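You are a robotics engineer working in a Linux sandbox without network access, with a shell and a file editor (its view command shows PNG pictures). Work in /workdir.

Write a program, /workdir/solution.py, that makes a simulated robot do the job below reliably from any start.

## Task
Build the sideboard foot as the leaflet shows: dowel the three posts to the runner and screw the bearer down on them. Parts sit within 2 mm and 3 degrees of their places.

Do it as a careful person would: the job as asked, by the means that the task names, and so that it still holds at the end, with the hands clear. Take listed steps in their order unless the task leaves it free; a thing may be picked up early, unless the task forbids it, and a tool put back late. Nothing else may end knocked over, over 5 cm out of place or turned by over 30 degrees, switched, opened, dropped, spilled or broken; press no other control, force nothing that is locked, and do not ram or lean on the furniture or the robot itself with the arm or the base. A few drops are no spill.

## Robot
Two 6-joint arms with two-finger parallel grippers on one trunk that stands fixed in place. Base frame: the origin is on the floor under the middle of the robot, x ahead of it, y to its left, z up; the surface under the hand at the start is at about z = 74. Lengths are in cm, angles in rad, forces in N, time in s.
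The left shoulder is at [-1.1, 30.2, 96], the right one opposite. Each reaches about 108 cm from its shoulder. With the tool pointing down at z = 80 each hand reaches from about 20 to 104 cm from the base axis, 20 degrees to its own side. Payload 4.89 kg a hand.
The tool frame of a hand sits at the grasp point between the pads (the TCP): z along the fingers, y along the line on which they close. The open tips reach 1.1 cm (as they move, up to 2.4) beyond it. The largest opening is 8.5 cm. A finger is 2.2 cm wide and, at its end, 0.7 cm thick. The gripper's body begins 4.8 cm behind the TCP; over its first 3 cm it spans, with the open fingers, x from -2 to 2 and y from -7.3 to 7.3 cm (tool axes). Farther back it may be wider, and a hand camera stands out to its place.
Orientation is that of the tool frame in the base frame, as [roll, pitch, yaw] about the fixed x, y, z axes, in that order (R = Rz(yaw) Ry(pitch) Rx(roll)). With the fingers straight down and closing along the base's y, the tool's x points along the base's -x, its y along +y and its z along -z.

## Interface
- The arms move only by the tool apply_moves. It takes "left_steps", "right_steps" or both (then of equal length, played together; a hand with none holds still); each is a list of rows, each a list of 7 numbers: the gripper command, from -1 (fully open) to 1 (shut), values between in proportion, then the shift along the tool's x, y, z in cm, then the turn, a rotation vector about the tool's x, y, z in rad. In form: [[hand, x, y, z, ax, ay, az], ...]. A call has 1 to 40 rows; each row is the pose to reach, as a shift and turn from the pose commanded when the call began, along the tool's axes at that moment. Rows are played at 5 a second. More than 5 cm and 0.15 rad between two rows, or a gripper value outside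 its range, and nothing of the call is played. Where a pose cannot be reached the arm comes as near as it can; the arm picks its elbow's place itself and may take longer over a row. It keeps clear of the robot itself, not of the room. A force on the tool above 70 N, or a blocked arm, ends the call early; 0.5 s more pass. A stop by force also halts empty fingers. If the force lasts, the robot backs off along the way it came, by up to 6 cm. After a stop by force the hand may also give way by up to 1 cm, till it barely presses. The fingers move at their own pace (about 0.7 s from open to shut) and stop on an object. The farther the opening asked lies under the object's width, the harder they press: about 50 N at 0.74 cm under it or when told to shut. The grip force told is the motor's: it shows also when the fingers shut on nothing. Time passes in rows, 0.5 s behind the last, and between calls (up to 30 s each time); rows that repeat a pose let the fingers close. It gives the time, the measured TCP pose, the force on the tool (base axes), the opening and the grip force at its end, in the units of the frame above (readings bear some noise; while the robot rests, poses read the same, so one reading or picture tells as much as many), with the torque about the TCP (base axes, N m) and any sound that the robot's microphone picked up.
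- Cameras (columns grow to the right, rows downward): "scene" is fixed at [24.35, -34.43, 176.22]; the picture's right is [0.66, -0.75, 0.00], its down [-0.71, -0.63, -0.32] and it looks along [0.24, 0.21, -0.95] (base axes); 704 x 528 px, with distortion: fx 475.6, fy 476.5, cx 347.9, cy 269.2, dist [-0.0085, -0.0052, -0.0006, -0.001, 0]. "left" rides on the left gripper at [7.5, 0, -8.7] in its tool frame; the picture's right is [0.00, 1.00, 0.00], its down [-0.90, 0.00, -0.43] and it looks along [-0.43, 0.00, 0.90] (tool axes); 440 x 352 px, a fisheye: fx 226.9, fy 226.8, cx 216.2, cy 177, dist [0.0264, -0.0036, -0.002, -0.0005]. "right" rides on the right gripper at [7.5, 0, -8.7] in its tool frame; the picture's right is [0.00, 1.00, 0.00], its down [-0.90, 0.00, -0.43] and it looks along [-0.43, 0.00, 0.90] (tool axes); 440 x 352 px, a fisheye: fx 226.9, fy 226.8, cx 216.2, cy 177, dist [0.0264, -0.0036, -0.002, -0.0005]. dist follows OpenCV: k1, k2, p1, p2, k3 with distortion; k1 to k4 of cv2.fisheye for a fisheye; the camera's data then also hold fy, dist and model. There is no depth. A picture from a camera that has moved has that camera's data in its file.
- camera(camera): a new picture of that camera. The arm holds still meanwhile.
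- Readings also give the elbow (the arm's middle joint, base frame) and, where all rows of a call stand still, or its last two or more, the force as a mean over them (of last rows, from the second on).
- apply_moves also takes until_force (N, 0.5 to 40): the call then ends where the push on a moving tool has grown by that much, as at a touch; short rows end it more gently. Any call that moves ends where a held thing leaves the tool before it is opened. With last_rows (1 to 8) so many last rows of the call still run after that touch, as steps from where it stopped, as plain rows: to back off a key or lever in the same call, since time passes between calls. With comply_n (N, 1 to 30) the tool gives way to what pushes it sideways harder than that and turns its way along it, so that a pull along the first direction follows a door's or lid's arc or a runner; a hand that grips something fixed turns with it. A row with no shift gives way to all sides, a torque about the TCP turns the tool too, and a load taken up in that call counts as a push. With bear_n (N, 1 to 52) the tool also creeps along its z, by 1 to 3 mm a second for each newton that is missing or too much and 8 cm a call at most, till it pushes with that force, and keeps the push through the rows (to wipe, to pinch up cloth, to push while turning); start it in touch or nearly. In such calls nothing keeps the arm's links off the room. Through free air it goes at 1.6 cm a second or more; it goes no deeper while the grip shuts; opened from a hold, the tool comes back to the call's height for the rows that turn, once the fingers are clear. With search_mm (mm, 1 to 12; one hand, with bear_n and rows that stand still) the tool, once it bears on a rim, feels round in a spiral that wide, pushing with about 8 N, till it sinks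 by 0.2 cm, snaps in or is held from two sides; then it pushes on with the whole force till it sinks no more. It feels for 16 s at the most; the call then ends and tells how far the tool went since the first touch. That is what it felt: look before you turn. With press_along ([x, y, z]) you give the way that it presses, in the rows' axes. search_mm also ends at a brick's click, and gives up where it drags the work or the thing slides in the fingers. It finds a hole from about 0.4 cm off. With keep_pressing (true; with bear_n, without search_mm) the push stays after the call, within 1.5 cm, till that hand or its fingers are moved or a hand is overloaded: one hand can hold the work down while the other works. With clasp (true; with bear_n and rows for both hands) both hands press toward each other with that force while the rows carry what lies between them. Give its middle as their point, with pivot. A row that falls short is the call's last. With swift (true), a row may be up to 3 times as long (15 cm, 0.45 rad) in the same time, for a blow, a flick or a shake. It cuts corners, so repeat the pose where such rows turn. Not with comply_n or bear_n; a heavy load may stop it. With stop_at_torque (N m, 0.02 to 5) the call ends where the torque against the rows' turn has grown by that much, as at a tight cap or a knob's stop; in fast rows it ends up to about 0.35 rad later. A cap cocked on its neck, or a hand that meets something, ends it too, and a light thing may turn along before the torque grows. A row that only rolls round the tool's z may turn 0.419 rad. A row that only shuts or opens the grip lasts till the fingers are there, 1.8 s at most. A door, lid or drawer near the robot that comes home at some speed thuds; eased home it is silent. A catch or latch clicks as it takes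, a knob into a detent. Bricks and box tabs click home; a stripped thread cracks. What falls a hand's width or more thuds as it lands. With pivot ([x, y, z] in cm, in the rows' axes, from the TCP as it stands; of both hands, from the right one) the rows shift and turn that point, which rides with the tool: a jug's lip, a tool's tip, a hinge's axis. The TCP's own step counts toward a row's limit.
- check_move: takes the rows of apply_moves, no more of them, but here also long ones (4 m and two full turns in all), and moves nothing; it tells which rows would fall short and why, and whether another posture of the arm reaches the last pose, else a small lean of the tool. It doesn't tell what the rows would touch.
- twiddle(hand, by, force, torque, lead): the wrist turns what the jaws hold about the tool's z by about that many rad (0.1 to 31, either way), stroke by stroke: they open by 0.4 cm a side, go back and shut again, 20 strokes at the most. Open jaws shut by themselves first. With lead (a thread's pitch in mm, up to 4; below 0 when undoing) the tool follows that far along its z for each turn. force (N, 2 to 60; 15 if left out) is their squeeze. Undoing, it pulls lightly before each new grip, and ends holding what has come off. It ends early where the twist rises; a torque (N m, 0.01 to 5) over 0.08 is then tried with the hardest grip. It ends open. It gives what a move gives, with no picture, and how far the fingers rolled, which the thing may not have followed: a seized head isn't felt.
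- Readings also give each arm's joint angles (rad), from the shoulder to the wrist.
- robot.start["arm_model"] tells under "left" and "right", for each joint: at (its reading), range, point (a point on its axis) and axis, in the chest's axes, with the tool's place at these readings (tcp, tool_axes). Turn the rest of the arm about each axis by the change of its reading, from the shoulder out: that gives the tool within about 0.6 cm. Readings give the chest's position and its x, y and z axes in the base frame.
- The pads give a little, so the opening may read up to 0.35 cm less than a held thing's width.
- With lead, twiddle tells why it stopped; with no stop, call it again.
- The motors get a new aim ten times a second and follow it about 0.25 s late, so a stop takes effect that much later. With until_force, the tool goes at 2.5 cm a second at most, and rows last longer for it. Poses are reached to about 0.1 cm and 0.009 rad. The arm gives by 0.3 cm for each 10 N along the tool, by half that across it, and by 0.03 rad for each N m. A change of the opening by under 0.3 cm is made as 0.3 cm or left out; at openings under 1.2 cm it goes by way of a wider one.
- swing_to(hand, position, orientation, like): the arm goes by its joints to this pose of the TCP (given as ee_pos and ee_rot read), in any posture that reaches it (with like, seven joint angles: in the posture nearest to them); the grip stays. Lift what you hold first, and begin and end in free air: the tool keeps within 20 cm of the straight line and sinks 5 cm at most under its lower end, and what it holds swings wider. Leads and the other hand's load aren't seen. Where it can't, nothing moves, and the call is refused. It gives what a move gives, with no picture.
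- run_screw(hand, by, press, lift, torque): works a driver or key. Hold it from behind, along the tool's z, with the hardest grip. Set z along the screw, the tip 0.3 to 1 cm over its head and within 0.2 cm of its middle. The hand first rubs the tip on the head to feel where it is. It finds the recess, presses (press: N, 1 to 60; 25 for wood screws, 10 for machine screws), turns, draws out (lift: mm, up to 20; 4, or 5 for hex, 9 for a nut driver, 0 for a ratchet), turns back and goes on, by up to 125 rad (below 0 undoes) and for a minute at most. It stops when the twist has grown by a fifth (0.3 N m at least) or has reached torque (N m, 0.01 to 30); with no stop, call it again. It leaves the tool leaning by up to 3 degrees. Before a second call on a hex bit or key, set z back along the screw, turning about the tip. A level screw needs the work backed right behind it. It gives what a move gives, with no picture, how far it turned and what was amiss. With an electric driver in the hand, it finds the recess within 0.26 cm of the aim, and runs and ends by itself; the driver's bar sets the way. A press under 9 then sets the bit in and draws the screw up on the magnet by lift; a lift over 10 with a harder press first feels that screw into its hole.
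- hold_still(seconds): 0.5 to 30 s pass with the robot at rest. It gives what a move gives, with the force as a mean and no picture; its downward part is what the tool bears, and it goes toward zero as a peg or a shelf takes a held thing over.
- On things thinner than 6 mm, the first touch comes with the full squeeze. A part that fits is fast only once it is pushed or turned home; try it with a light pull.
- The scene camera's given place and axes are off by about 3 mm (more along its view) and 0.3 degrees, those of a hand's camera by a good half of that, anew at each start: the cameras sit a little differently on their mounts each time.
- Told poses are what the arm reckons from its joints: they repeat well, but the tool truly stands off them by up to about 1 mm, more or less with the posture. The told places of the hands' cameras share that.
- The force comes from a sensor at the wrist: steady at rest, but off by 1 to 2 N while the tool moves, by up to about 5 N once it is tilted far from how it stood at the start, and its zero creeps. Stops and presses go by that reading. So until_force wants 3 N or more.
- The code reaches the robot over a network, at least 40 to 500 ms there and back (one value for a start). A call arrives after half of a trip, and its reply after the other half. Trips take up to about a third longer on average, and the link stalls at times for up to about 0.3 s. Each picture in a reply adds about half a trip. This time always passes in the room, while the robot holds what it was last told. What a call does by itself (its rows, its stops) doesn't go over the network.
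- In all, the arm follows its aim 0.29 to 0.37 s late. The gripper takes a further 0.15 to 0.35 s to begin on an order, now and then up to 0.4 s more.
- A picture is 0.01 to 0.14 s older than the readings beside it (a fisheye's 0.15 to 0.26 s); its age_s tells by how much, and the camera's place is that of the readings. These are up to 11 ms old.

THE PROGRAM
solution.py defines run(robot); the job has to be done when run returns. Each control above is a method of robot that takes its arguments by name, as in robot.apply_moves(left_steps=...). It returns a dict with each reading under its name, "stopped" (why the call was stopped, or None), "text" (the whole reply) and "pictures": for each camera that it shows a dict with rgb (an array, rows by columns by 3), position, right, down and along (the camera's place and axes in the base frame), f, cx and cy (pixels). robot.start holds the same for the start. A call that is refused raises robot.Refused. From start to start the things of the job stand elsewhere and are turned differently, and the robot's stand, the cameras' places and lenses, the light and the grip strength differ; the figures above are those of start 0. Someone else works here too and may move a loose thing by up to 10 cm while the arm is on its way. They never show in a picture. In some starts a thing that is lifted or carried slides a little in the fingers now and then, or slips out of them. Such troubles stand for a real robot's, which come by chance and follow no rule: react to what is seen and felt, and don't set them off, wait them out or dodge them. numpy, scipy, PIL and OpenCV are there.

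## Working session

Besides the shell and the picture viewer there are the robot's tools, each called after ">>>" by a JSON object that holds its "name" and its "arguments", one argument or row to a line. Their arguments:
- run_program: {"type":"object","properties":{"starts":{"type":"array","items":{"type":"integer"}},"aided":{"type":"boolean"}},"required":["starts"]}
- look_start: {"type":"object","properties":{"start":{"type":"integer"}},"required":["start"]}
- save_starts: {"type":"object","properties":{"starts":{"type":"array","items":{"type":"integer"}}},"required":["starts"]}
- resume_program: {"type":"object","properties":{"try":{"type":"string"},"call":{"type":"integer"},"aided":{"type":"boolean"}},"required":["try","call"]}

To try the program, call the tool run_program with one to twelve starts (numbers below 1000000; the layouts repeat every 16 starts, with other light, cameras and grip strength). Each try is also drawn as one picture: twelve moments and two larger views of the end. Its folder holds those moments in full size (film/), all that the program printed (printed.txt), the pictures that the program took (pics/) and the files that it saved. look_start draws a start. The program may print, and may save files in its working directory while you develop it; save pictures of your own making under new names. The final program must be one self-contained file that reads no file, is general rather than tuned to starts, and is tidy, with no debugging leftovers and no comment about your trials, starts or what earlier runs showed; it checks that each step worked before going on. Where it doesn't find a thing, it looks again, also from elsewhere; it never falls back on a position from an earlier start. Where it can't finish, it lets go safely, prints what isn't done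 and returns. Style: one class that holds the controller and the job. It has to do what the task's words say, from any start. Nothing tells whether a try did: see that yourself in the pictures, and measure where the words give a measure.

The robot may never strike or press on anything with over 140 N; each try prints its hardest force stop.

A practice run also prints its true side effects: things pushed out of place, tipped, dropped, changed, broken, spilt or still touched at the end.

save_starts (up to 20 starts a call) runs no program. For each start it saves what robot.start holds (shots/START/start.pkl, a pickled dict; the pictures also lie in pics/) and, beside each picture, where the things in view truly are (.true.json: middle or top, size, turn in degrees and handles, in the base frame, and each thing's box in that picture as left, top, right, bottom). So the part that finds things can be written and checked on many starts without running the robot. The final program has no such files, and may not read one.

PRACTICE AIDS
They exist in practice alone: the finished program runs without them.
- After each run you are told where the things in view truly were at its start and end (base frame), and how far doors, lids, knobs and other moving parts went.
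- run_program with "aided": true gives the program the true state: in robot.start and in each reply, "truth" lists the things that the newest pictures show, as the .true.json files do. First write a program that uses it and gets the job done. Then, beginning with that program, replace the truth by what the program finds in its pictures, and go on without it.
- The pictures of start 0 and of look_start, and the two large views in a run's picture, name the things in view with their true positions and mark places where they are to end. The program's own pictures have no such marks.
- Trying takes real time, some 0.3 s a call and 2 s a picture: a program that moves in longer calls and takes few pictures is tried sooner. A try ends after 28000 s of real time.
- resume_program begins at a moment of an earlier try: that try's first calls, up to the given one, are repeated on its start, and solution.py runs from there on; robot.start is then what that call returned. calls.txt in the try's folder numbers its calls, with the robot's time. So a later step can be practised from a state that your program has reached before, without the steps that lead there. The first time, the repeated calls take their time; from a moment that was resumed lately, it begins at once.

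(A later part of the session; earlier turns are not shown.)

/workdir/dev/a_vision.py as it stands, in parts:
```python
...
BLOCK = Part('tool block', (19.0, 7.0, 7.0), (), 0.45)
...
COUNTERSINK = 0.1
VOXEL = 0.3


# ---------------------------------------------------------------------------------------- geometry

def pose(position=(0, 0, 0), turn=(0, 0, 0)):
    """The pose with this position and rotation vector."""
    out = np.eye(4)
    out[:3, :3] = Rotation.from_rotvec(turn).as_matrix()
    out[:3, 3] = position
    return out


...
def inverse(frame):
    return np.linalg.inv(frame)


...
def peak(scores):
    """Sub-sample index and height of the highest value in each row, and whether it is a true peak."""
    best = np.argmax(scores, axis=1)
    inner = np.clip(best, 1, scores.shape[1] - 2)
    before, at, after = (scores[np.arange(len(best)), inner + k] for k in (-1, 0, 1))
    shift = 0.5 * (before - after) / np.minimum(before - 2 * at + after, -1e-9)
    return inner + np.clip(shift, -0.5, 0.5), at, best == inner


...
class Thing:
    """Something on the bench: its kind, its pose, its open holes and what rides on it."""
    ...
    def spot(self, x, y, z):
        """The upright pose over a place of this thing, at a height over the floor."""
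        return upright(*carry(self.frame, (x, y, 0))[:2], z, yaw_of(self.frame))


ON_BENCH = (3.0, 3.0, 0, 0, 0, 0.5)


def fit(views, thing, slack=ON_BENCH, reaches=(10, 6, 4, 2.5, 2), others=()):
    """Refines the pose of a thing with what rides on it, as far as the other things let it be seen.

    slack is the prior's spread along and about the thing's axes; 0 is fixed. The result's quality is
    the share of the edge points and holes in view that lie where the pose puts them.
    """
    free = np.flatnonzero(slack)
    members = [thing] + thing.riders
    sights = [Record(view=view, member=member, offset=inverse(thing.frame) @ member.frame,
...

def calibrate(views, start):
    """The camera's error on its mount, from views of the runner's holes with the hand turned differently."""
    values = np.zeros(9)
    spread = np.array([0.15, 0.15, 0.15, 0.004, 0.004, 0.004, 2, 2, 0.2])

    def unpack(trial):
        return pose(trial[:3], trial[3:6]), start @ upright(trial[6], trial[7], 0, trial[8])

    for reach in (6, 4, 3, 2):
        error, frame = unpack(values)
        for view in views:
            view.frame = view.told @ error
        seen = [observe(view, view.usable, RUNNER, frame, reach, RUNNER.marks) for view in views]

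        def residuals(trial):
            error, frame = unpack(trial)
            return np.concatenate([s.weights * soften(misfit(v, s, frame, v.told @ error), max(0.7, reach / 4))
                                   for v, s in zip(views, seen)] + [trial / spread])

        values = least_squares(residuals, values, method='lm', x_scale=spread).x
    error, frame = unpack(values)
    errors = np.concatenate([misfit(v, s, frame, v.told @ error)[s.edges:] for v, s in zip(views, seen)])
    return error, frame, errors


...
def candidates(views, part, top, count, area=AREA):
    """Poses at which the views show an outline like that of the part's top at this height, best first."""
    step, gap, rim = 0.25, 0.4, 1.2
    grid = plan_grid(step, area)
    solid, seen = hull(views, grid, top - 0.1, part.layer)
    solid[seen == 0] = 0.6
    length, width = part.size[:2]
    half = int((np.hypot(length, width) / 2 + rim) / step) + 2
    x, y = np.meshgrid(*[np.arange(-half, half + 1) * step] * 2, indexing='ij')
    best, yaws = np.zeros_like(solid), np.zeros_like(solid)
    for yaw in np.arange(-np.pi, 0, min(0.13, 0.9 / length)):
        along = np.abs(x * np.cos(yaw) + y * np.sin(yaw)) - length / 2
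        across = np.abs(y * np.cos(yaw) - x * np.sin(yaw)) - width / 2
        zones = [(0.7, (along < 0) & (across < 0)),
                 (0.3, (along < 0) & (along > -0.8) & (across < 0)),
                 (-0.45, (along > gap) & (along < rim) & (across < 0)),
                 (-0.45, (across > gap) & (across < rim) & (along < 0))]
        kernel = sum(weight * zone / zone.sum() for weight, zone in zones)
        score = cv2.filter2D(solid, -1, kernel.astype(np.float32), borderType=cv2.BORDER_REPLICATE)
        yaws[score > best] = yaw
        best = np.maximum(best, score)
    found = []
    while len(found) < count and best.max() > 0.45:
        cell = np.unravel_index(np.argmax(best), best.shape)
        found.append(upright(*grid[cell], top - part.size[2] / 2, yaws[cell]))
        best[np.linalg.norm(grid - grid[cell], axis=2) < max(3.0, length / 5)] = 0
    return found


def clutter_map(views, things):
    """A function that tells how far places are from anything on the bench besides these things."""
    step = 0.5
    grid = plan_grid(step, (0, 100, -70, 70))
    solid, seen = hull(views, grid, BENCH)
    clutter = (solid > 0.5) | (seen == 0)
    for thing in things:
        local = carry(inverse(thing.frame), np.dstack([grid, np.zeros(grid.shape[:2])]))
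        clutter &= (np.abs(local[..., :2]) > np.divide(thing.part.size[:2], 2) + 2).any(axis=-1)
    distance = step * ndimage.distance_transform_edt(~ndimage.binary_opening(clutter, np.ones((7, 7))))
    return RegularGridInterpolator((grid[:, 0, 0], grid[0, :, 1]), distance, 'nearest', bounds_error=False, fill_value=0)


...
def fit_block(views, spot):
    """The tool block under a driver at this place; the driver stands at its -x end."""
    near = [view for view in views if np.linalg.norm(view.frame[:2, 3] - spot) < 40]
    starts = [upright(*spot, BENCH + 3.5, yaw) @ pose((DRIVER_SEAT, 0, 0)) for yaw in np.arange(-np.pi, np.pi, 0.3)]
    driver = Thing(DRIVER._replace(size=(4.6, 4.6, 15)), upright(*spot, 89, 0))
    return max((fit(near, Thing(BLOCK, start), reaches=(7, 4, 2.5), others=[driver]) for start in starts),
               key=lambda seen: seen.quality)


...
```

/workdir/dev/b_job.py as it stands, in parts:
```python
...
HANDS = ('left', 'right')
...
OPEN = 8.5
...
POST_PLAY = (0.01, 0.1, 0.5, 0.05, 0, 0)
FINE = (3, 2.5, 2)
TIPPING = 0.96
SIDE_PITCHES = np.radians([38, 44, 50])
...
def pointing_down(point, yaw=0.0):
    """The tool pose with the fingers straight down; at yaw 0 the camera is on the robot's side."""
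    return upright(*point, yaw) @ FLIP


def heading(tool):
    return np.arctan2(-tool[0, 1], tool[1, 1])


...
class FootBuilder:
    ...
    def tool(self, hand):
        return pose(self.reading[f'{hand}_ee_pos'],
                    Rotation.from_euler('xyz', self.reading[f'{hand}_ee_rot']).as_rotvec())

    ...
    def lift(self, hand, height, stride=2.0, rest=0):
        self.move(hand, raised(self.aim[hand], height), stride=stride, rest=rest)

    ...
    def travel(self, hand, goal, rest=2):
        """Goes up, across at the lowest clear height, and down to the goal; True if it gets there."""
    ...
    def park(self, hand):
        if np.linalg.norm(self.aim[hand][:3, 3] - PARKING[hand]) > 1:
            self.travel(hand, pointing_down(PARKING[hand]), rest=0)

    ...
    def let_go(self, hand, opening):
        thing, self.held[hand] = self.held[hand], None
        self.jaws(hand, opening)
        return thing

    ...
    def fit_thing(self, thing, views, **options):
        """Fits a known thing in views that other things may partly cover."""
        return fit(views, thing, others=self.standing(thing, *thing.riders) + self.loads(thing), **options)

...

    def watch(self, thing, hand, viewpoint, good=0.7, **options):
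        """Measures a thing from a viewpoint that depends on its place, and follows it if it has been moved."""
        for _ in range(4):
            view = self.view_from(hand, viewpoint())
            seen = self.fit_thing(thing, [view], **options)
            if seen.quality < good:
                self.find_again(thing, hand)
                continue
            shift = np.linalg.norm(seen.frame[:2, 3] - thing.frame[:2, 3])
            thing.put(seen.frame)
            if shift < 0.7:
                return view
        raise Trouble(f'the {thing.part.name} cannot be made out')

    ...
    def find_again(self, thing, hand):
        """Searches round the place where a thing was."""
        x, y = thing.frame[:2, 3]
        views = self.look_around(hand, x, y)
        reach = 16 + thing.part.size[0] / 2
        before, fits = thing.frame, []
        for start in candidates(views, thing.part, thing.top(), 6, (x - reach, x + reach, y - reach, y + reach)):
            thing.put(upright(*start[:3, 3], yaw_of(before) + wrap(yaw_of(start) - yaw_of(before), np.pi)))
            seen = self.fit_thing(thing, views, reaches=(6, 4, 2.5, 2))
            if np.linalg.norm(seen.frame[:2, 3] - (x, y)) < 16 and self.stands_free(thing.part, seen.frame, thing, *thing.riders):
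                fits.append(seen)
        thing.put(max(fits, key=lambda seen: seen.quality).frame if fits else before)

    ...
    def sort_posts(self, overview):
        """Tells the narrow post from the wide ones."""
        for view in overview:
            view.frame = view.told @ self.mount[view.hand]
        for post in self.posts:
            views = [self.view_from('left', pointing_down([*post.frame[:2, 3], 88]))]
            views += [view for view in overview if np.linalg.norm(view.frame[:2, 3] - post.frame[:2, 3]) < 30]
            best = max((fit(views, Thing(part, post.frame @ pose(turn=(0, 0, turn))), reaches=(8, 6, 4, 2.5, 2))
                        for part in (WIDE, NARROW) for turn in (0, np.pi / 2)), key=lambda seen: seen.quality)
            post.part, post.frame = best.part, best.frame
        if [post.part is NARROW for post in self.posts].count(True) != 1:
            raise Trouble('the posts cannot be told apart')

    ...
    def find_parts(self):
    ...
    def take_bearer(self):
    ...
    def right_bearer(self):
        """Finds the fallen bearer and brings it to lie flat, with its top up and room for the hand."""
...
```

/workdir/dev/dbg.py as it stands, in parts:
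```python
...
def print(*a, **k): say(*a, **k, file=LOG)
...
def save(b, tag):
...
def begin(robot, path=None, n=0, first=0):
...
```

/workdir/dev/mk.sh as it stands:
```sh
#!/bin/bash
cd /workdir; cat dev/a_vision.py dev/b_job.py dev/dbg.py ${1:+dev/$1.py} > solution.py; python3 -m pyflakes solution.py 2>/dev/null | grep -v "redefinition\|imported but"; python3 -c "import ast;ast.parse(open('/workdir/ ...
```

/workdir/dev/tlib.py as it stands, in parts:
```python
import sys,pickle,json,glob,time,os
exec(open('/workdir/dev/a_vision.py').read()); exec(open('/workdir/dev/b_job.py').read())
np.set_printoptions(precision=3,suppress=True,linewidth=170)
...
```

View /workdir/pics/a.png

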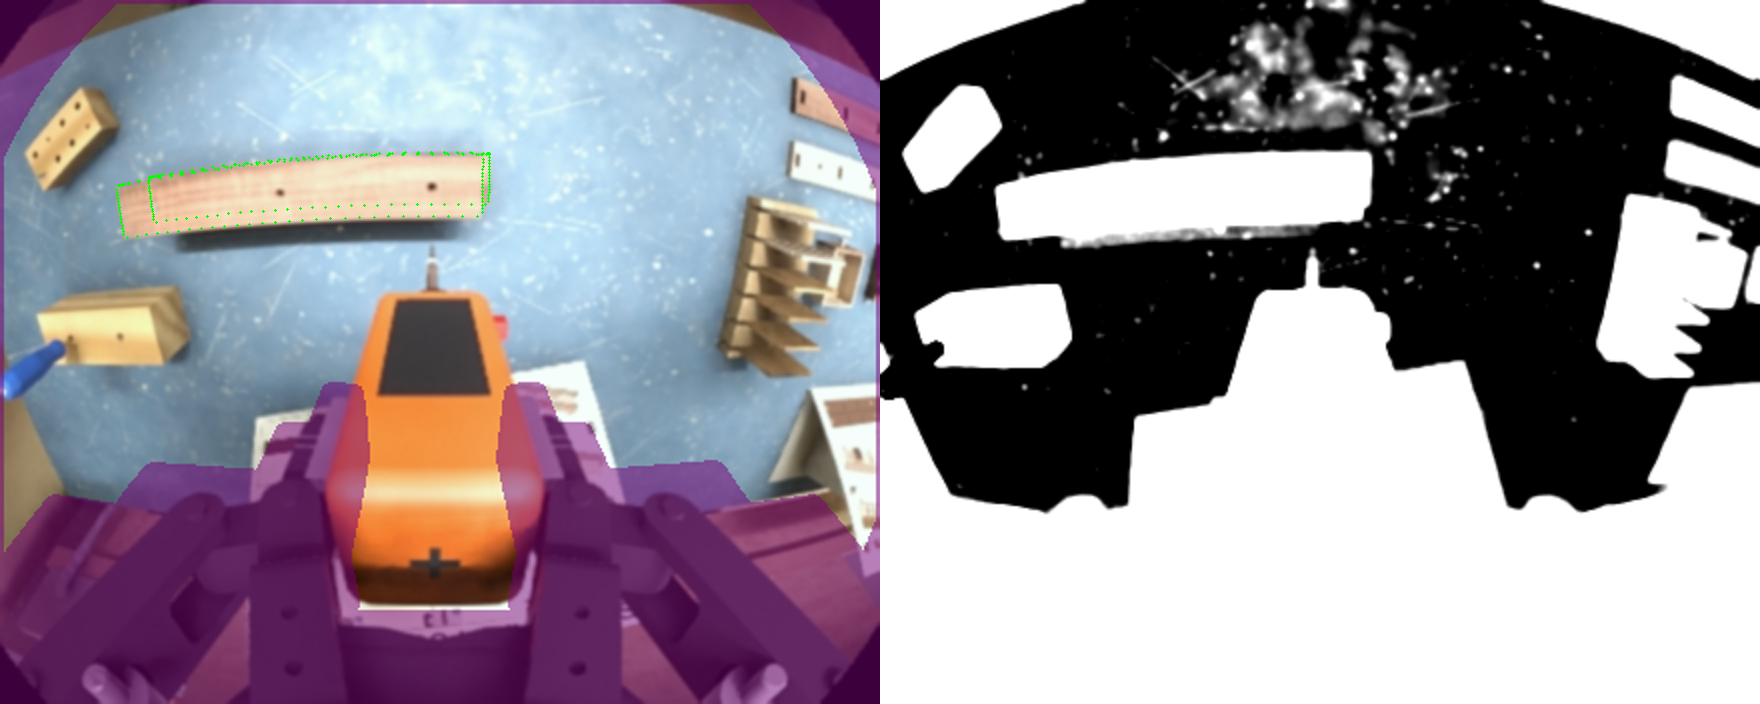

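```bash
cd /workdir; python3 - <<'E'
p='dev/b_job.py'; s=open(p).read()
s=s.replace("""    def watch(self, thing, hand, viewpoint, good=0.7, **options):""","""    def watch(self, thing, hand, viewpoint, good=0.7):""")
s=s.replace("""            seen = self.fit_thing(thing, [view], **options)
            if seen.quality < good:""","""            seen = best(self.fit_thing(thing, [view], reaches=reaches) for reaches in (COARSE, FINE))
            if seen.quality < good:""")
s=s.replace("FINE = (3, 2.5, 2)\n","")
s=s.replace("max(fits, key=lambda seen: seen.quality)","best(fits)")
s=s.replace("""            best = max((fit(views, Thing(part, post.frame @ pose(turn=(0, 0, turn))), reaches=(8, 6, 4, 2.5, 2))
                        for part in (WIDE, NARROW) for turn in (0, np.pi / 2)), key=lambda seen: seen.quality)
            post.part, post.frame = best.part, best.frame""","""            seen = best(fit(views, Thing(part, post.frame @ pose(turn=(0, 0, turn))), reaches=(8, 6, 4, 2.5, 2))
                        for part in (WIDE, NARROW) for turn in (0, np.pi / 2))
            post.part, post.frame = seen.part, seen.frame""")
s=s.replace("""        best = best(fits)
        thing.holes, thing.frame = list(thing.part.marks), best.frame
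        return best.quality""","""        thing.holes, thing.frame = list(thing.part.marks), best(fits).frame
        return best(fits).quality""")
open(p,'w').write(s)
p='dev/a_vision.py'; s=open(p).read()
s=s.replace("ON_BENCH = (3.0, 3.0, 0, 0, 0, 0.5)\n\n\n","")
s=s.replace("VOXEL = 0.3\n","VOXEL = 0.3\nON_BENCH = (3.0, 3.0, 0, 0, 0, 0.5)\nCOARSE, FINE = (10, 6, 4, 2.5, 2), (3, 2.5, 2)\n")
s=s.replace("reaches=(10, 6, 4, 2.5, 2), others=()","reaches=COARSE, others=()")
s=s.replace("def calibrate(views, start):","def best(fits):\n    return max(fits, key=lambda seen: seen.quality)\n\n\ndef calibrate(views, start):")
s=s.replace("""    return max((fit(near, Thing(BLOCK, start), reaches=(7, 4, 2.5), others=[driver]) for start in starts),
               key=lambda seen: seen.quality)""","""    return best(fit(near, Thing(BLOCK, start), reaches=(7, 4, 2.5), others=[driver]) for start in starts)""")
s=s.replace("""    best = np.argmax(scores, axis=1)
    inner = np.clip(best, 1, scores.shape[1] - 2)
    before, at, after = (scores[np.arange(len(best)), inner + k] for k in (-1, 0, 1))""","""    highest = np.argmax(scores, axis=1)
    inner = np.clip(highest, 1, scores.shape[1] - 2)
    before, at, after = (scores[np.arange(len(inner)), inner + k] for k in (-1, 0, 1))""").replace("at, best == inner","at, highest == inner")
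old=s[s.index("    best, yaws = np.zeros_like"):s.index("def clutter_map")]
s=s.replace(old,old.replace("best","merit"))
open(p,'w').write(s)
E
grep -n "watch(" dev/b_job.py | grep -v "def " | cut -c1-170; grep -n "\bbest\b" dev/a_vision.py dev/b_job.py | cut -c1-150
```

```text
409:            views = [self.watch(self.runner, hand, lambda: self.over_runner(0, 86), 0.5)]
436:        views = [self.watch(self.stand, 'right', viewpoint, 0.55), self.view_from('right', viewpoint(-2, -2.5)),
463:            self.watch(self.stand, hand, lambda: raised(grasp(), 6) @ pose((-2, 0, 0)), 0.55)
480:            self.watch(self.runner, hand, lambda: at_height(goal(), 85) @ pose((-2, 0, 0)))
506:            self.watch(post, hand, lambda: raised(grasp(), 8))
519:            self.watch(self.runner, hand, lambda: self.over_runner(x, 87) @ pose((-4, 0, 0)))
661:            self.watch(bearer, 'left', partial(self.overlook, bearer), 0.6)
698:            self.watch(self.runner, 'left', lambda: goal() @ pose((0, 8, -5)), 0.6)
703:        self.watch(self.runner, 'left', partial(self.overlook, self.runner))
708:            self.watch(self.bearer, 'left', partial(self.overlook, self.bearer), 0.6)
824:            views = [self.watch(self.block, 'right', viewpoint, 0.55), self.view_from('right', viewpoint(np.pi))]
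867:            view = self.watch(self.stand, 'right', lambda: over_head(7) @ pose((-5, 0, 0)), 0.6)
889:            view = self.watch(self.runner, 'right', viewpoint, 0.5)
926:        self.watch(self.runner, 'left', lambda: self.over_runner(0, 96) @ pose((-2, 0, 0)), 0.5)
950:            view = self.watch(self.block, 'right', lambda: over_hole(8) @ pose((-3, 0, 0)), 0.6)
dev/a_vision.py:358:def best(fits):
dev/a_vision.py:407:    """Poses at which the views show an outline like that of the part's top at this height, best first."""
dev/a_vision.py:522:    """Places at which the views show something tall and orange, best first."""
dev/a_vision.py:540:    return best(fit(near, Thing(BLOCK, start), reaches=(7, 4, 2.5), others=[driver]) for start in starts)
dev/b_job.py:296:        """The things of these kinds that the views show, best first."""
dev/b_job.py:321:            seen = best(self.fit_thing(thing, [view], reaches=reaches) for reaches in (COARSE, FINE))
dev/b_job.py:350:        thing.put(best(fits).frame if fits else before)
dev/b_job.py:370:        load.in_hand = inverse(self.tool(hand)) @ best(fits).frame
dev/b_job.py:425:            seen = best(fit(views, Thing(part, post.frame @ pose(turn=(0, 0, turn))), reaches=(8, 6, 4, 2.5, 2))
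dev/b_job.py:547:        thing.holes, thing.frame = list(thing.part.marks), best(fits).frame
dev/b_job.py:548:        return best(fits).quality
```

```bash
cd /workdir; cat > dev/e15.py <<'E'
def run(robot):
    global sink_contrast
    b = begin(robot)
    def again():
        for _ in range(4):
            try: b.right_bearer(); print('RIGHTED', b.bearer.frame[:3, 3]); return
            except Slipped: print('SLIPPED')
    try:
        b.find_parts(); save(b, 1); b.park('right')
        real = sink_contrast; sink_contrast = lambda v, t: 0.2 - real(v, t)
        again(); sink_contrast = real; save(b, 'down')
        again(); save(b, 'up')
        b.take_bearer()
        rng = np.random.default_rng(int(abs(robot.start['left_ee_pos'][0]) * 1000))
        side = np.sign(inverse(b.runner.frame)[1, 3])
        p = b.runner.spot(rng.uniform(-3, 3), side * rng.uniform(2.5, 5), 0)[:2, 3]
        goal = pointing_down((*p, 85), heading(b.aim['left']) + rng.uniform(-.15, .15))
        b.travel('left', goal); b.let_go('left', OPEN); b.bearer.frame = b.tool('left') @ b.bearer.in_hand; b.lift('left', 5); save(b, 'lean')
        again()
    except Exception: print('CRASH', traceback.format_exc())
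    for h in HANDS: b.robot.camera(camera=h)
    b.robot.camera(camera='scene')
E
bash dev/mk.sh e15
```

```text
(no output)
```

>>> {"name": "run_program", "arguments": {
  "starts": [140,147,139],
  "aided": true
}}

```text
start 140: the program ran to its end; ended at 475 s after 217 calls; force stops 0; side effects: none; picture: runs/035_start140/film.png
truly, at the start (base frame, cm): foot runner middle [56.1, -17.6, 75.3], turned -100.0 degrees; wide post middle [46.5, 15.3, 77.0], turned -177.0 degrees; narrow post middle [54.4, 18.5, 77.0], turned 138.0 degrees; wide post middle [62.3, 11.7, 77.0], turned 175.0 degrees; foot bearer middle [41.4, -10.1, 74.9], turned -74.0 degrees; wooden dowel middle [44.9, -43.2, 77.8], turned -122.0 degrees; wooden dowel middle [43.3, -45.8, 77.8], turned -122.0 degrees; wood screw middle [41.7, -48.4, 76.6], turned -122.0 degrees; wooden dowel middle [40.1, -50.9, 77.8], turned -122.0 degrees; wooden dowel middle [45.8, -47.4, 77.8], turned -122.0 degrees; wooden dowel middle [44.2, -49.9, 77.8], turned -122.0 degrees; screw stand middle [43.7, -47.8, 75.9], turned -122.0 degrees; cross screwdriver middle [70.5, -46.7, 84.1], turned -85.0 degrees; electric cross screwdriver middle [69.6, -38.4, 89.9], turned -85.0 degrees; foot leaflet middle [82.4, -1.4, 87.3], turned -87.0 degrees; way bar (green end pushed in: it drives in; red: o middle [69.1, -38.4, 84.8], slid to 0.5 (shut -0.5, open 0.5)
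truly, at the end (base frame, cm): foot runner middle [56.1, -17.6, 75.3], turned -100.0 degrees; wide post middle [46.5, 15.3, 77.0], turned -177.0 degrees; narrow post middle [54.4, 18.5, 77.0], turned 138.0 degrees; wide post middle [62.3, 11.7, 77.0], turned 175.0 degrees; foot bearer middle [45.2, -14.7, 74.9], turned -108.0 degrees; wooden dowel middle [43.3, -45.8, 77.8], turned -122.0 degrees; wooden dowel middle [40.1, -50.9, 77.8], turned -122.0 degrees; wooden dowel middle [45.8, -47.4, 77.8], turned -122.0 degrees; electric cross screwdriver middle [69.6, -38.4, 89.9], turned -85.0 degrees; cross screwdriver middle [70.5, -46.7, 84.1], turned -85.0 degrees; way bar (green end pushed in: it drives in; red: o middle [69.1, -38.4, 84.8], slid to 0.5 (shut -0.5, open 0.5); screw stand middle [43.7, -47.8, 75.9], turned -122.0 degrees; foot leaflet middle [82.4, -1.4, 87.3], turned -87.0 degrees; tool block middle [70.1, -42.6, 77.5], turned -85.0 degrees
truly, parts that move: way bar (green end pushed in: it drives in; red: o slides from -5 (shut) to 5 (open) mm: 5 at the start, 5 to 5 on the way, 5 at the end; electric cross screwdriver shaft turns from 0 (shut) to 360 (open) degrees: -0 at the start, -0 to -0 on the way, -0 at the end

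start 147: the program ran to its end; ended at 129 s after 71 calls; force stops 0; side effects: foot bearer is still touched; picture: runs/035_start147/film.png
truly, at the start (base frame, cm): foot runner middle [43.1, -3.6, 75.3], turned -92.0 degrees; wide post middle [33.5, 26.8, 77.0], turned 158.0 degrees; narrow post middle [53.0, 19.1, 77.0], turned 120.0 degrees; wide post middle [52.3, 28.2, 77.0], turned 158.0 degrees; foot bearer middle [31.3, -10.3, 74.9], turned -78.0 degrees; wooden dowel middle [32.3, -31.8, 77.8], turned -72.0 degrees; wooden dowel middle [33.2, -34.7, 77.8], turned -72.0 degrees; wood screw middle [34.2, -37.5, 76.6], turned -72.0 degrees; wooden dowel middle [35.1, -40.4, 77.8], turned -72.0 degrees; wood screw middle [35.1, -30.9, 76.6], turned -72.0 degrees; wooden dowel middle [36.0, -33.7, 77.8], turned -72.0 degrees; wooden dowel middle [37.0, -36.6, 77.8], turned -72.0 degrees; wood screw middle [38.0, -39.4, 76.6], turned -72.0 degrees; electric cross screwdriver middle [48.0, -36.9, 89.9], turned -83.0 degrees; cross screwdriver middle [49.2, -45.2, 84.1], turned -83.0 degrees; way bar (green end pushed in: it drives in; red: o middle [47.5, -36.9, 84.8], slid to 0.5 (shut -0.5, open 0.5)
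truly, at the end (base frame, cm): foot runner middle [43.1, -3.6, 75.3], turned -92.0 degrees; wide post middle [33.5, 26.8, 77.0], turned 158.0 degrees; narrow post middle [53.0, 19.1, 77.0], turned 120.0 degrees; wide post middle [52.3, 28.2, 77.0], turned 158.0 degrees; foot bearer middle [39.0, 4.6, 88.2], turned 179.0 degrees; foot leaflet middle [73.1, 8.0, 87.3], turned -90.0 degrees; electric cross screwdriver middle [48.0, -36.9, 89.9], turned -83.0 degrees; way bar (green end pushed in: it drives in; red: o middle [47.5, -36.9, 84.8], slid to 0.5 (shut -0.5, open 0.5); screw stand middle [35.1, -35.6, 75.9], turned -72.0 degrees; striped model door middle [43.7, 47.5, 79.5], turned -90.0 degrees; striped model door middle [47.2, 47.5, 79.5], turned -90.0 degrees; wide back panel middle [50.7, 47.5, 79.5], turned -90.0 degrees
truly, parts that move: way bar (green end pushed in: it drives in; red: o slides from -5 (shut) to 5 (open) mm: 5 at the start, 5 to 5 on the way, 5 at the end; electric cross screwdriver shaft turns from 0 (shut) to 360 (open) degrees: -0 at the start, -0 to -0 on the way, -0 at the end

start 139: the program ran to its end; ended at 485 s after 226 calls; force stops 0; side effects: none; picture: runs/035_start139/film.png
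truly, at the start (base frame, cm): foot runner middle [43.6, -7.1, 75.3], turned -89.0 degrees; wide post middle [28.9, 25.5, 77.0], turned -156.0 degrees; narrow post middle [47.4, 24.4, 77.0], turned 137.0 degrees; wide post middle [54.8, 14.4, 77.0], turned 164.0 degrees; foot bearer middle [27.5, -6.0, 74.9], turned -90.0 degrees; wooden dowel middle [30.9, -33.4, 77.8], turned -63.0 degrees; wooden dowel middle [32.3, -36.1, 77.8], turned -63.0 degrees; wood screw middle [33.7, -38.8, 76.6], turned -63.0 degrees; wooden dowel middle [34.9, -41.5, 77.8], turned -63.0 degrees; wood screw middle [33.7, -32.1, 76.6], turned -63.0 degrees; wooden dowel middle [34.9, -34.8, 77.8], turned -63.0 degrees; wooden dowel middle [36.3, -37.4, 77.8], turned -63.0 degrees; wood screw middle [37.7, -40.1, 76.6], turned -63.0 degrees; cross screwdriver middle [57.7, -38.6, 84.1], turned -90.0 degrees; electric cross screwdriver middle [57.6, -30.2, 89.9], turned -90.0 degrees; way bar (green end pushed in: it drives in; red: o middle [57.1, -30.2, 84.8], slid to 0.5 (shut -0.5, open 0.5)
truly, at the end (base frame, cm): foot runner middle [43.7, -7.2, 75.3], turned -89.0 degrees; wide post middle [28.9, 25.5, 77.0], turned -156.0 degrees; narrow post middle [47.4, 24.4, 77.0], turned 137.0 degrees; wide post middle [54.8, 14.4, 77.0], turned 164.0 degrees; foot bearer middle [32.6, -7.2, 74.9], turned -89.0 degrees; wooden dowel middle [30.9, -33.4, 77.8], turned -63.0 degrees; wooden dowel middle [32.3, -36.1, 77.8], turned -63.0 degrees; wooden dowel middle [34.9, -41.5, 77.8], turned -63.0 degrees; wood screw middle [33.7, -32.1, 76.6], turned -63.0 degrees; wooden dowel middle [34.9, -34.8, 77.8], turned -63.0 degrees; wooden dowel middle [36.3, -37.4, 77.8], turned -63.0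 degrees; cross screwdriver middle [57.7, -38.6, 84.1], turned -90.0 degrees; electric cross screwdriver middle [57.6, -30.2, 89.9], turned -90.0 degrees; screw stand middle [34.3, -36.8, 75.9], turned -63.0 degrees; way bar (green end pushed in: it drives in; red: o middle [57.1, -30.2, 84.8], slid to 0.5 (shut -0.5, open 0.5); tool block middle [57.7, -34.5, 77.5], turned -90.0 degrees
truly, parts that move: way bar (green end pushed in: it drives in; red: o slides from -5 (shut) to 5 (open) mm: 5 at the start, 5 to 5 on the way, 5 at the end; electric cross screwdriver shaft turns from 0 (shut) to 360 (open) degrees: -0 at the start, -0 to -0 on the way, -0 at the end
```

```bash
cd /workdir; for d in runs/035*; do echo == $d; sed -n '/^STATE 1 /,$p' $d/log.txt | grep -v "pic l look_around\|travel<look_around" | cut -c1-180 | head -70; done
```

```text
== runs/035_start139
STATE 1 call 44
#45 t89 r travel<park [ 51.99 -52.1  110.02] F [-0.4  0.5  0.4] w 8.52 g 0 
   tumbled bearer q1.00 at [27.38 -6.04 74.94] up [0.   0.05 1.  ] z [ 0.05 -0.    1.  ] err [-0.12 -0.04  0.04] ([33.0, 5.0, 1.8], 180)
#54 t106 l travel<inspect_bearer<find_fallen<right_bear [ 27.44 -15.11  91.01] F [ 0.9  0.8 -0.3] w 8.52 g 0 
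#55 pic l inspect_bearer<find_fallen<right_bearer<again 
#56 t108 l travel<inspect_bearer<find_fallen<right_bear [39.32 -6.05 90.98] F [ 0.8  0.3 -1.1] w 8.52 g 0 
#57 pic l inspect_bearer<find_fallen<right_bearer<again 
#58 t111 l travel<inspect_bearer<find_fallen<right_bear [27.28  2.89 90.99] F [ 0.8  0.1 -0.1] w 8.52 g 0 
#59 pic l inspect_bearer<find_fallen<right_bearer<again 
   tumbled bearer q0.98 at [27.42 -6.06 74.93] up [0.   0.01 1.  ] z [ 0.01 -0.    1.  ] err [-0.08 -0.06  0.03] ([33.0, 5.0, 1.8], 180)
#60 t114 l travel<inspect_bearer<find_fallen<right_bear [30.37 -6.11 79.93] F [ 0.5 -0.6 -0.3] w 8.52 g 0 
#61 pic l inspect_bearer<find_fallen<right_bearer<again 
   fit bearer q0.99 n[84 56] m3 d [0.01 0.   0.  ] [ 0. -0.  0.] err [-0.09 -0.04  0.03] fit_thing<inspect_bearer<find_
   sink 0.28 [180]
#62 t118 l travel<close_on<shift_bearer<right_bearer<ag [27.37 -8.14 81.8 ] F [1. 1. 0.] w 6.84 g 0 
#63 t121 l lower<close_on<shift_bearer<right_bearer<aga [27.39 -8.15 76.35] F [ 0.8  0.6 -0.3] w 6.84 g 0 
#64 t122 l settle<close_on<shift_bearer<right_bearer<ag [27.45 -8.07 76.35] F [ 0.5  0.3 -0.5] w 6.84 g 0 
#65 t125 l jaws<close_on<shift_bearer<right_bearer<agai [27.43 -8.09 76.36] F [-0.4  0.6  1.6] w 5.01 g 50 
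#66 t127 l shift_bearer<right_bearer<again [27.49 -8.02 78.36] F [-0.1  0.  -2.8] w 5.01 g 50 
#67 t132 l travel<hand_over<shift_bearer<right_bearer<a [36.98  5.91 90.04] F [ 0.8  0.  -2.9] w 5.01 g 49 
#68 t137 r travel<hand_over<shift_bearer<right_bearer<a [48.02 -2.91 96.95] F [-3.8 -4.4  1.2] w 3.68 g 0 
#69 t141 r hand_over<shift_bearer<right_bearer<again [48.02  3.4  90.63] F [-3.  -4.8  1.4] w 3.68 g 0 
#70 t143 r jaws<hand_over<shift_bearer<right_bearer<aga [48.02  3.36 90.6 ] F [-3.2 -6.6  0.8] w 1.79 g 51 
#71 t145 l jaws<let_go<hand_over<shift_bearer<right_bea [37.07  5.94 89.99] F [ 0.7  1.  -1.3] w 6.84 g 0 
#72 t147 l hand_over<shift_bearer<right_bearer<again [36.92 12.29 96.4 ] F [ 1.4  0.1 -1.8] w 6.84 g 0 
#73 t150 l travel<park<hand_over<shift_bearer<right_bea [ 47.98  42.01 105.91] F [-0.2  0.3  0.1] w 6.84 g 0 
#74 t155 r travel<shift_bearer<right_bearer<again [ 32.69 -16.3   81.19] F [ 0.1 -0.3  0.5] w 1.79 g 51 
#75 t158 r lower<shift_bearer<right_bearer<again [ 32.68 -16.25  78.79] F [-0.7  0.5  2. ] w 1.79 g 51 TOUCH
#76 t160 r jaws<let_go<shift_bearer<right_bearer<again [ 32.68 -16.25  78.79] F [ 0.1 -0.1  0. ] w 3.64 g 0 
#77 t162 r shift_bearer<right_bearer<again [ 32.71 -16.29  86.81] F [ 0.   0.  -0.6] w 3.64 g 0 
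#78 t166 r travel<park<inspect_bearer<right_bearer<agai [ 52.01 -52.05 110.04] F [-0.4 -0.1  0. ] w 3.64 g 0 
#79 t172 l travel<inspect_bearer<right_bearer<again [ 32.86 -16.4   91.09] F [ 0.4 -0.6  0.6] w 6.84 g 0 
#80 pic l inspect_bearer<right_bearer<again 
#81 t174 l travel<inspect_bearer<right_bearer<again [44.73 -7.21 91.  ] F [ 0.2 -0.1 -1. ] w 6.84 g 0 
#82 pic l inspect_bearer<right_bearer<again 
#83 t176 l travel<inspect_bearer<right_bearer<again [32.58  1.6  91.07] F [ 0.5  0.  -0.2] w 6.84 g 0 
#84 pic l inspect_bearer<right_bearer<again 
   tumbled bearer q1.00 at [32.48 -7.29 76.5 ] up [ 0. -1.  0.] z [-1.   -0.01  0.  ] err [-0.12  0.01  0.  ] ([33.0, 5.0, 1.8], 90)
#85 t181 l travel<close_on<shift_bearer<right_bearer<ag [32.57 -5.44 84.27] F [-0.2  0.1 -0.4] w 3.64 g 0 
#86 t184 l lower<close_on<shift_bearer<right_bearer<aga [32.53 -5.5  78.71] F [ 0.5  0.7 -0.5] w 3.64 g 0 
#87 t185 l settle<close_on<shift_bearer<right_bearer<ag [32.56 -5.36 78.75] F [ 0.8 -0.2 -0.3] w 3.64 g 0 
#88 t187 l settle<close_on<shift_bearer<right_bearer<ag [32.48 -5.29 78.73] F [ 0.2  0.1 -0.4] w 3.64 g 0 
#89 t189 l jaws<close_on<shift_bearer<right_bearer<agai [32.47 -5.29 78.74] F [ 0.5 -0.3 -0.2] w 1.79 g 51 
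#90 t190 l shift_bearer<right_bearer<again [32.5  -5.29 80.76] F [ 0.8 -0.1 -2.7] w 1.79 g 51 
#91 t194 l travel<hand_over<shift_bearer<right_bearer<a [36.99  5.97 90.03] F [ 0.2 -0.1 -3. ] w 1.79 g 50 
#92 t199 r travel<hand_over<shift_bearer<right_bearer<a [47.97 -2.95 95.83] F [-3.4 -4.3  0.5] w 6.84 g 0 
#93 t204 r hand_over<shift_bearer<right_bearer<again [48.    3.43 89.47] F [-3.2 -5.   1. ] w 6.84 g 0 
#94 t206 r jaws<hand_over<shift_bearer<right_bearer<aga [48.01  3.4  89.43] F [-3.2 -4.6  1. ] w 5.01 g 50 
#95 t208 l jaws<let_go<hand_over<shift_bearer<right_bea [37.    6.   90.01] F [ 1.2 -0.2 -1.3] w 3.64 g 0 
#96 t210 l hand_over<shift_bearer<right_bearer<again [37.04 12.29 96.33] F [ 1.5 -0.2 -1.7] w 3.64 g 0 
#97 t213 l travel<park<hand_over<shift_bearer<right_bea [ 48.14  42.02 105.94] F [-0.1 -0.1 -1.6] w 3.64 g 0 
#98 t218 r travel<shift_bearer<right_bearer<again [ 32.77 -16.37  78.74] F [-0.2  0.1  0.4] w 5.01 g 50 
#99 t221 r lower<shift_bearer<right_bearer<again [ 32.79 -16.35  76.42] F [-0.2 -0.1  1.1] w 5.01 g 50 TOUCH
#100 t223 r jaws<let_go<shift_bearer<right_bearer<again [ 32.78 -16.35  76.42] F [-0.2  0.4 -0.1] w 6.84 g 0 
#101 t225 r shift_bearer<right_bearer<again [ 32.74 -16.37  84.41] F [ 0.2 -0.5 -0.1] w 6.84 g 0 
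#102 t229 r travel<park<inspect_bearer<right_bearer<agai [ 51.91 -52.21 109.79] F [-0.1  0.3 -0.2] w 6.84 g 0 
#103 t234 l travel<inspect_bearer<right_bearer<again [ 32.69 -16.22  90.66] F [ 0.9  0.2 -0.1] w 3.64 g 0 
#104 pic l inspect_bearer<right_bearer<again 
#105 t237 l travel<inspect_bearer<right_bearer<again [44.64 -7.18 91.01] F [ 0.7  1.1 -0.6] w 3.64 g 0 
#106 pic l inspect_bearer<right_bearer<again 
#107 t239 l travel<inspect_bearer<right_bearer<again [32.54  1.71 90.93] F [ 0.5  1.2 -0.2] w 3.64 g 0 
#108 pic l inspect_bearer<right_bearer<again 
   tumbled bearer q0.98 at [32.56 -7.37 74.9 ] up [0.01 0.01 1.  ] z [ 0.01 -0.01  1.  ] err [-0.14 -0.07 -0.  ] ([33.0, 5.0, 1.8], 0)
#109 t242 l travel<inspect_bearer<right_bearer<again [35.59 -7.43 79.94] F [ 0.4  0.9 -0.1] w 3.64 g 0 
#110 pic l inspect_bearer<right_bearer<again 
   fit bearer q0.94 n[81 56] m3 d [ 0.02 -0.04  0.  ] [-0. -0. -0.] err [-0.1  -0.05 -0.  ] fit_thing<inspect_bearer<right
   sink 0.04 [0]
RIGHTED [32.6  -7.35 74.9 ]
STATE down call 110
   tumbled bearer q0.98 at [32.57 -7.36 74.93] up [-0.01  0.01  1.  ] z [-0.01 -0.01  1.  ] err [-0.13 -0.06  0.03] ([33.0, 5.0, 1.8], 0)
== runs/035_start140
STATE 1 call 44
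#45 t93 r travel<park [ 52.03 -52.05 109.99] F [-1.1 -0.1 -1. ] w 8.53 g 0 
   tumbled bearer q0.38 at [72.67 -0.56 78.13] up [-0.09  0.95  0.29] z [-0.94 -0.17  0.29] err [31.27  9.54  3.23] ([33.0, 5.0, 1.8], 180)
   tumbled bearer q0.94 at [ 41.24 -10.24  74.9 ] up [0.   0.03 1.  ] z [0.03 0.01 1.  ] err [-0.16 -0.14  0.  ] ([33.0, 5.0, 1.8], 180)
#54 t111 l travel<inspect_bearer<find_fallen<right_bear [ 43.7  -18.91  91.03] F [0.3 0.  0.6] w 8.53 g 0 
#55 pic l inspect_bearer<find_fallen<right_bearer<again 
#56 t114 l travel<inspect_bearer<find_fallen<right_bear [52.79 -6.89 91.04] F [-0.1 -0.4 -0.4] w 8.53 g 0 
#57 pic l inspect_bearer<find_fallen<right_bearer<again 
#58 t116 l travel<inspect_bearer<find_fallen<right_bear [38.72 -1.56 91.03] F [0.3 0.1 0.7] w 8.53 g 0 
#59 pic l inspect_bearer<find_fallen<right_bearer<again 
   tumbled bearer q0.97 at [ 41.27 -10.25  74.91] up [ 0. -0.  1.] z [ 0. -0.  1.] err [-0.13 -0.15  0.01] ([33.0, 5.0, 1.8], 180)
#60 t120 l travel<inspect_bearer<find_fallen<right_bear [44.16 -9.41 79.88] F [0.5 0.2 0. ] w 8.53 g 0 
#61 pic l inspect_bearer<find_fallen<right_bearer<again 
   fit bearer q0.99 n[83 55] m3 d [ 0.03 -0.02  0.  ] [-0.  0. -0.] err [-0.12 -0.12  0.01] fit_thing<inspect_bearer<find_
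   sink 0.36 [180]
#62 t124 l travel<close_on<shift_bearer<right_bearer<ag [ 41.9  -12.17  81.77] F [0.2 0.4 0.2] w 6.83 g 0 
#63 t127 l lower<close_on<shift_bearer<right_bearer<aga [ 41.88 -12.16  76.37] F [-0.1  0.1  0.3] w 6.83 g 0 
#64 t129 l jaws<close_on<shift_bearer<right_bearer<agai [ 41.89 -12.16  76.34] F [-0.1 -0.3 -0.1] w 5.0 g 54 
#65 t130 l shift_bearer<right_bearer<again [ 41.87 -12.11  78.33] F [ 0.5  0.2 -1.5] w 5.0 g 54 
#66 t135 l travel<hand_over<shift_bearer<right_bearer<a [36.99  5.97 90.02] F [ 1.4  0.3 -4.3] w 5.0 g 54 
#67 t136 l travel<hand_over<shift_bearer<right_bearer<a [36.99  5.97 90.02] F [ 1.4  0.1 -4.1] w 5.0 g 54 
#68 t141 r travel<hand_over<shift_bearer<right_bearer<a [47.93 -2.93 96.98] F [-1.4 -2.   1.7] w 3.6 g 0 
#69 t146 r hand_over<shift_bearer<right_bearer<again [47.98  3.51 90.59] F [-1.7 -2.7  1.9] w 3.6 g 0 
#70 t148 r jaws<hand_over<shift_bearer<right_bearer<aga [47.97  3.51 90.59] F [-2.2 -3.   1.7] w 1.8 g 55 
#71 t150 l jaws<let_go<hand_over<shift_bearer<right_bea [37.04  6.01 90.02] F [ 1.3  0.4 -2.4] w 6.83 g 0 
#72 t152 l hand_over<shift_bearer<right_bearer<again [36.96 12.37 96.4 ] F [ 1.5  1.  -2.4] w 6.83 g 0 
#73 t155 l travel<park<hand_over<shift_bearer<right_bea [ 47.94  42.03 106.03] F [ 0.  -0.3  0.4] w 6.83 g 0 
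#74 t160 r travel<shift_bearer<right_bearer<again [46.83 -6.94 81.1 ] F [-0.5 -1.4  0.5] w 1.8 g 55 
#75 t164 r lower<shift_bearer<right_bearer<again [46.85 -6.88 78.71] F [-0.6  0.2  1. ] w 1.8 g 55 TOUCH
#76 t166 r jaws<let_go<shift_bearer<right_bearer<again [46.77 -6.94 78.7 ] F [-0.9 -0.4  0.2] w 3.64 g 0 
#77 t167 r shift_bearer<right_bearer<again [46.78 -6.94 86.79] F [-1.  -0.4 -0.3] w 3.64 g 0 
#78 t172 r travel<park<inspect_bearer<right_bearer<agai [ 51.94 -52.05 110.11] F [-0.8 -0.7 -1. ] w 3.64 g 0 
#79 t177 l travel<inspect_bearer<right_bearer<again [ 43.87 -24.66  90.89] F [ 0.4 -0.2  0.8] w 6.83 g 0 
#80 t178 l travel<inspect_bearer<right_bearer<again [ 43.87 -24.65  90.89] F [0.3 0.1 0.4] w 6.83 g 0 
#81 pic l inspect_bearer<right_bearer<again 
#82 t181 l travel<inspect_bearer<right_bearer<again [ 57.18 -17.82  90.87] F [ 0.4  0.  -0.1] w 6.83 g 0 
#83 pic l inspect_bearer<right_bearer<again 
#84 t183 l travel<inspect_bearer<right_bearer<again [46.88 -6.9  90.9 ] F [0.8 0.2 0. ] w 6.83 g 0 
#85 pic l inspect_bearer<right_bearer<again 
   tumbled bearer q0.99 at [ 45.2  -15.78  76.45] up [-0. -1. -0.] z [ 0.99 -0.17 -0.  ] err [-0.1  -0.18 -0.05] ([33.0, 5.0, 1.8], 90)
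#86 t188 l travel<close_on<shift_bearer<right_bearer<ag [ 44.94 -17.72  83.98] F [0.8 0.2 0. ] w 3.64 g 0 
#87 t191 l lower<close_on<shift_bearer<right_bearer<aga [ 44.96 -17.72  78.7 ] F [0.3 0.2 0.3] w 3.64 g 0 
#88 t193 l settle<close_on<shift_bearer<right_bearer<ag [ 44.88 -17.78  78.71] F [ 0.4 -0.4  0.1] w 3.64 g 0 
#89 t195 l jaws<close_on<shift_bearer<right_bearer<agai [ 44.87 -17.78  78.71] F [ 1.  -0.3 -0.2] w 1.8 g 54 
#90 t196 l shift_bearer<right_bearer<again [ 44.87 -17.77  80.66] F [ 0.4  0.  -2. ] w 1.8 g 55 
#91 t201 l travel<hand_over<shift_bearer<right_bearer<a [36.93  6.01 89.96] F [ 1.1  0.5 -4.7] w 1.8 g 56 
#92 t206 r travel<hand_over<shift_bearer<right_bearer<a [47.93 -2.95 95.8 ] F [-1.  -1.9  1. ] w 6.83 g 0 
#93 t210 r hand_over<shift_bearer<right_bearer<again [48.    3.44 89.41] F [-1.2 -2.1  2.1] w 6.83 g 0 
#94 t212 r jaws<hand_over<shift_bearer<right_bearer<aga [48.    3.43 89.4 ] F [-1.5 -2.2  2.2] w 5.0 g 53 
#95 t214 l jaws<let_go<hand_over<shift_bearer<right_bea [36.94  6.01 89.95] F [ 1.   0.2 -2.7] w 3.64 g 0 
#96 t216 l hand_over<shift_bearer<right_bearer<again [36.86 12.39 96.32] F [ 1.5 -0.3 -2.8] w 3.64 g 0 
#97 t220 l travel<park<hand_over<shift_bearer<right_bea [ 48.1   42.04 106.15] F [ 0.1 -0.3 -0.4] w 3.64 g 0 
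#98 t224 r travel<shift_bearer<right_bearer<again [ 43.73 -24.73  78.78] F [-0.9 -0.7  0. ] w 5.0 g 53 
#99 t228 r lower<shift_bearer<right_bearer<again [ 43.82 -24.76  76.47] F [-1.3  0.   0. ] w 5.0 g 54 TOUCH
#100 t230 r jaws<let_go<shift_bearer<right_bearer<again [ 43.8  -24.77  76.47] F [-1.2 -0.4 -0.1] w 6.83 g 0 
#101 t232 r shift_bearer<right_bearer<again [ 43.69 -24.85  84.52] F [-1.4 -0.3 -0.5] w 6.83 g 0 
#102 t237 r travel<park<inspect_bearer<right_bearer<agai [ 52.27 -51.93 109.96] F [ 0.1  0.1 -1.3] w 6.83 g 0 
#103 t242 l travel<inspect_bearer<right_bearer<again [ 43.9  -24.71  90.83] F [ 0.9 -0.2  0.2] w 3.64 g 0 
#104 t243 l travel<inspect_bearer<right_bearer<again [ 43.75 -24.71  90.93] F [ 0.5 -0.5  0. ] w 3.64 g 0 
#105 pic l inspect_bearer<right_bearer<again 
#106 t246 l travel<inspect_bearer<right_bearer<again [ 57.1  -17.82  91.01] F [ 0.5 -0.6  0.1] w 3.64 g 0 
#107 pic l inspect_bearer<right_bearer<again 
#108 t248 l travel<inspect_bearer<right_bearer<again [46.73 -6.94 91.01] F [ 0.8 -0.7 -0.4] w 3.64 g 0 
#109 pic l inspect_bearer<right_bearer<again 
   tumbled bearer q0.98 at [ 45.24 -16.13  74.91] up [0.   0.01 1.  ] z [ 0.01 -0.    1.  ] err [-0.06 -0.13  0.01] ([33.0, 5.0, 1.8], 0)
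#110 t252 l travel<inspect_bearer<right_bearer<again [ 48.18 -16.66  79.82] F [ 0.4 -0.2 -0.3] w 3.6 g 0 
#111 pic l inspect_bearer<right_bearer<again 
   fit bearer q1.00 n[81 55] m3 d [ 0.02 -0.02  0.  ] [ 0. -0. -0.] err [-0.03 -0.12  0.01] fit_thing<inspect_bearer<right
   sink 0.03 [0]
RIGHTED [ 45.27 -16.12  74.9 ]
== runs/035_start147
STATE 1 call 44
#45 t83 r travel<park [ 52.01 -52.06 110.02] F [-0.2  0.   0. ] w 8.52 g 0 
   tumbled bearer q0.95 at [ 31.16 -10.28  74.95] up [-0.   -0.01 -1.  ] z [ 0.01  0.   -1.  ] err [-0.14  0.02  0.05] ([33.0, 5.0, 1.8], 180)
#54 t99 l travel<inspect_bearer<find_fallen<right_bear [ 32.99 -19.09  91.02] F [-0.1 -0.2 -0.2] w 8.52 g 0 
#55 pic l inspect_bearer<find_fallen<right_bearer<again 
#56 t101 l travel<inspect_bearer<find_fallen<right_bear [42.96 -7.81 91.04] F [ 0.1  0.  -0.6] w 8.52 g 0 
#57 pic l inspect_bearer<find_fallen<right_bearer<again 
#58 t103 l travel<inspect_bearer<find_fallen<right_bear [29.27 -1.5  91.02] F [ 0.1  0.  -0.1] w 8.52 g 0 
#59 pic l inspect_bearer<find_fallen<right_bearer<again 
   tumbled bearer q0.98 at [ 31.16 -10.29  74.95] up [-0.  0. -1.] z [-0.  0. -1.] err [-0.14  0.01  0.05] ([33.0, 5.0, 1.8], 180)
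#60 t106 l travel<inspect_bearer<find_fallen<right_bear [34.07 -9.72 79.91] F [ 0.1  0.  -0.2] w 8.52 g 0 
#61 pic l inspect_bearer<find_fallen<right_bearer<again 
   fit bearer q0.99 n[84 46] m3 d [ 0.05 -0.01  0.  ] [ 0.  0. -0.] err [-0.14  0.06  0.05] fit_thing<inspect_bearer<find_
   sink 0.26 [180]
#62 t110 l travel<close_on<shift_bearer<right_bearer<ag [ 31.59 -12.17  81.86] F [ 0.   0.2 -0.4] w 6.84 g 0 
#63 t113 l lower<close_on<shift_bearer<right_bearer<aga [ 31.56 -12.23  76.35] F [-0.1  0.   0. ] w 6.84 g 0 
#64 t115 l jaws<close_on<shift_bearer<right_bearer<agai [ 31.57 -12.23  76.37] F [-0.2  0.1 -0.2] w 5.0 g 55 
#65 t116 l shift_bearer<right_bearer<again [ 31.55 -12.21  78.35] F [-0.3  0.5 -2.5] w 5.0 g 55 
#66 t120 l travel<hand_over<shift_bearer<right_bearer<a [36.97  5.99 90.02] F [ 1.9 -1.2 -3.3] w 5.0 g 55 
#67 t125 r travel<hand_over<shift_bearer<right_bearer<a [48.02 -2.91 96.98] F [ 0.3 -1.3  1.5] w 3.6 g 0 
#68 t129 r hand_over<shift_bearer<right_bearer<again [48.08  2.08 91.88] F [-0.3 -0.5  1.1] w 3.6 g 0 TOUCH
CRASH Traceback (most recent call last):
  File "solution.py", line 1754, in run
    again(); sink_contrast = real; save(b, 'down')
    ~~~~~^^
  File "solution.py", line 1749, in again
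    try: b.right_bearer(); print('RIGHTED', b.bearer.frame[:3, 3]); return
         ~~~~~~~~~~~~~~^^
  File "solution.py", line 1371, in right_bearer
    self.shift_bearer(max(grips, key=merit))
    ~~~~~~~~~~~~~~~~~^^^^^^^^^^^^^^^^^^^^^^^
  File "solution.py", line 1342, in shift_bearer
    self.hand_over(MEETING, taking)
    ~~~~~~~~~~~~~~^^^^^^^^^^^^^^^^^
  File "solution.py", line 1325, in hand_over
    raise Trouble(f'the {load.part.name} cannot be handed over')
<run_path>.Trouble: the bearer cannot be handed over

#69 pic l  INHAND bearer [-2.04  0.01  2.3 ] tilt 136 model [-2.   0.   1.4]
#70 pic r  
#71 pic s  
```

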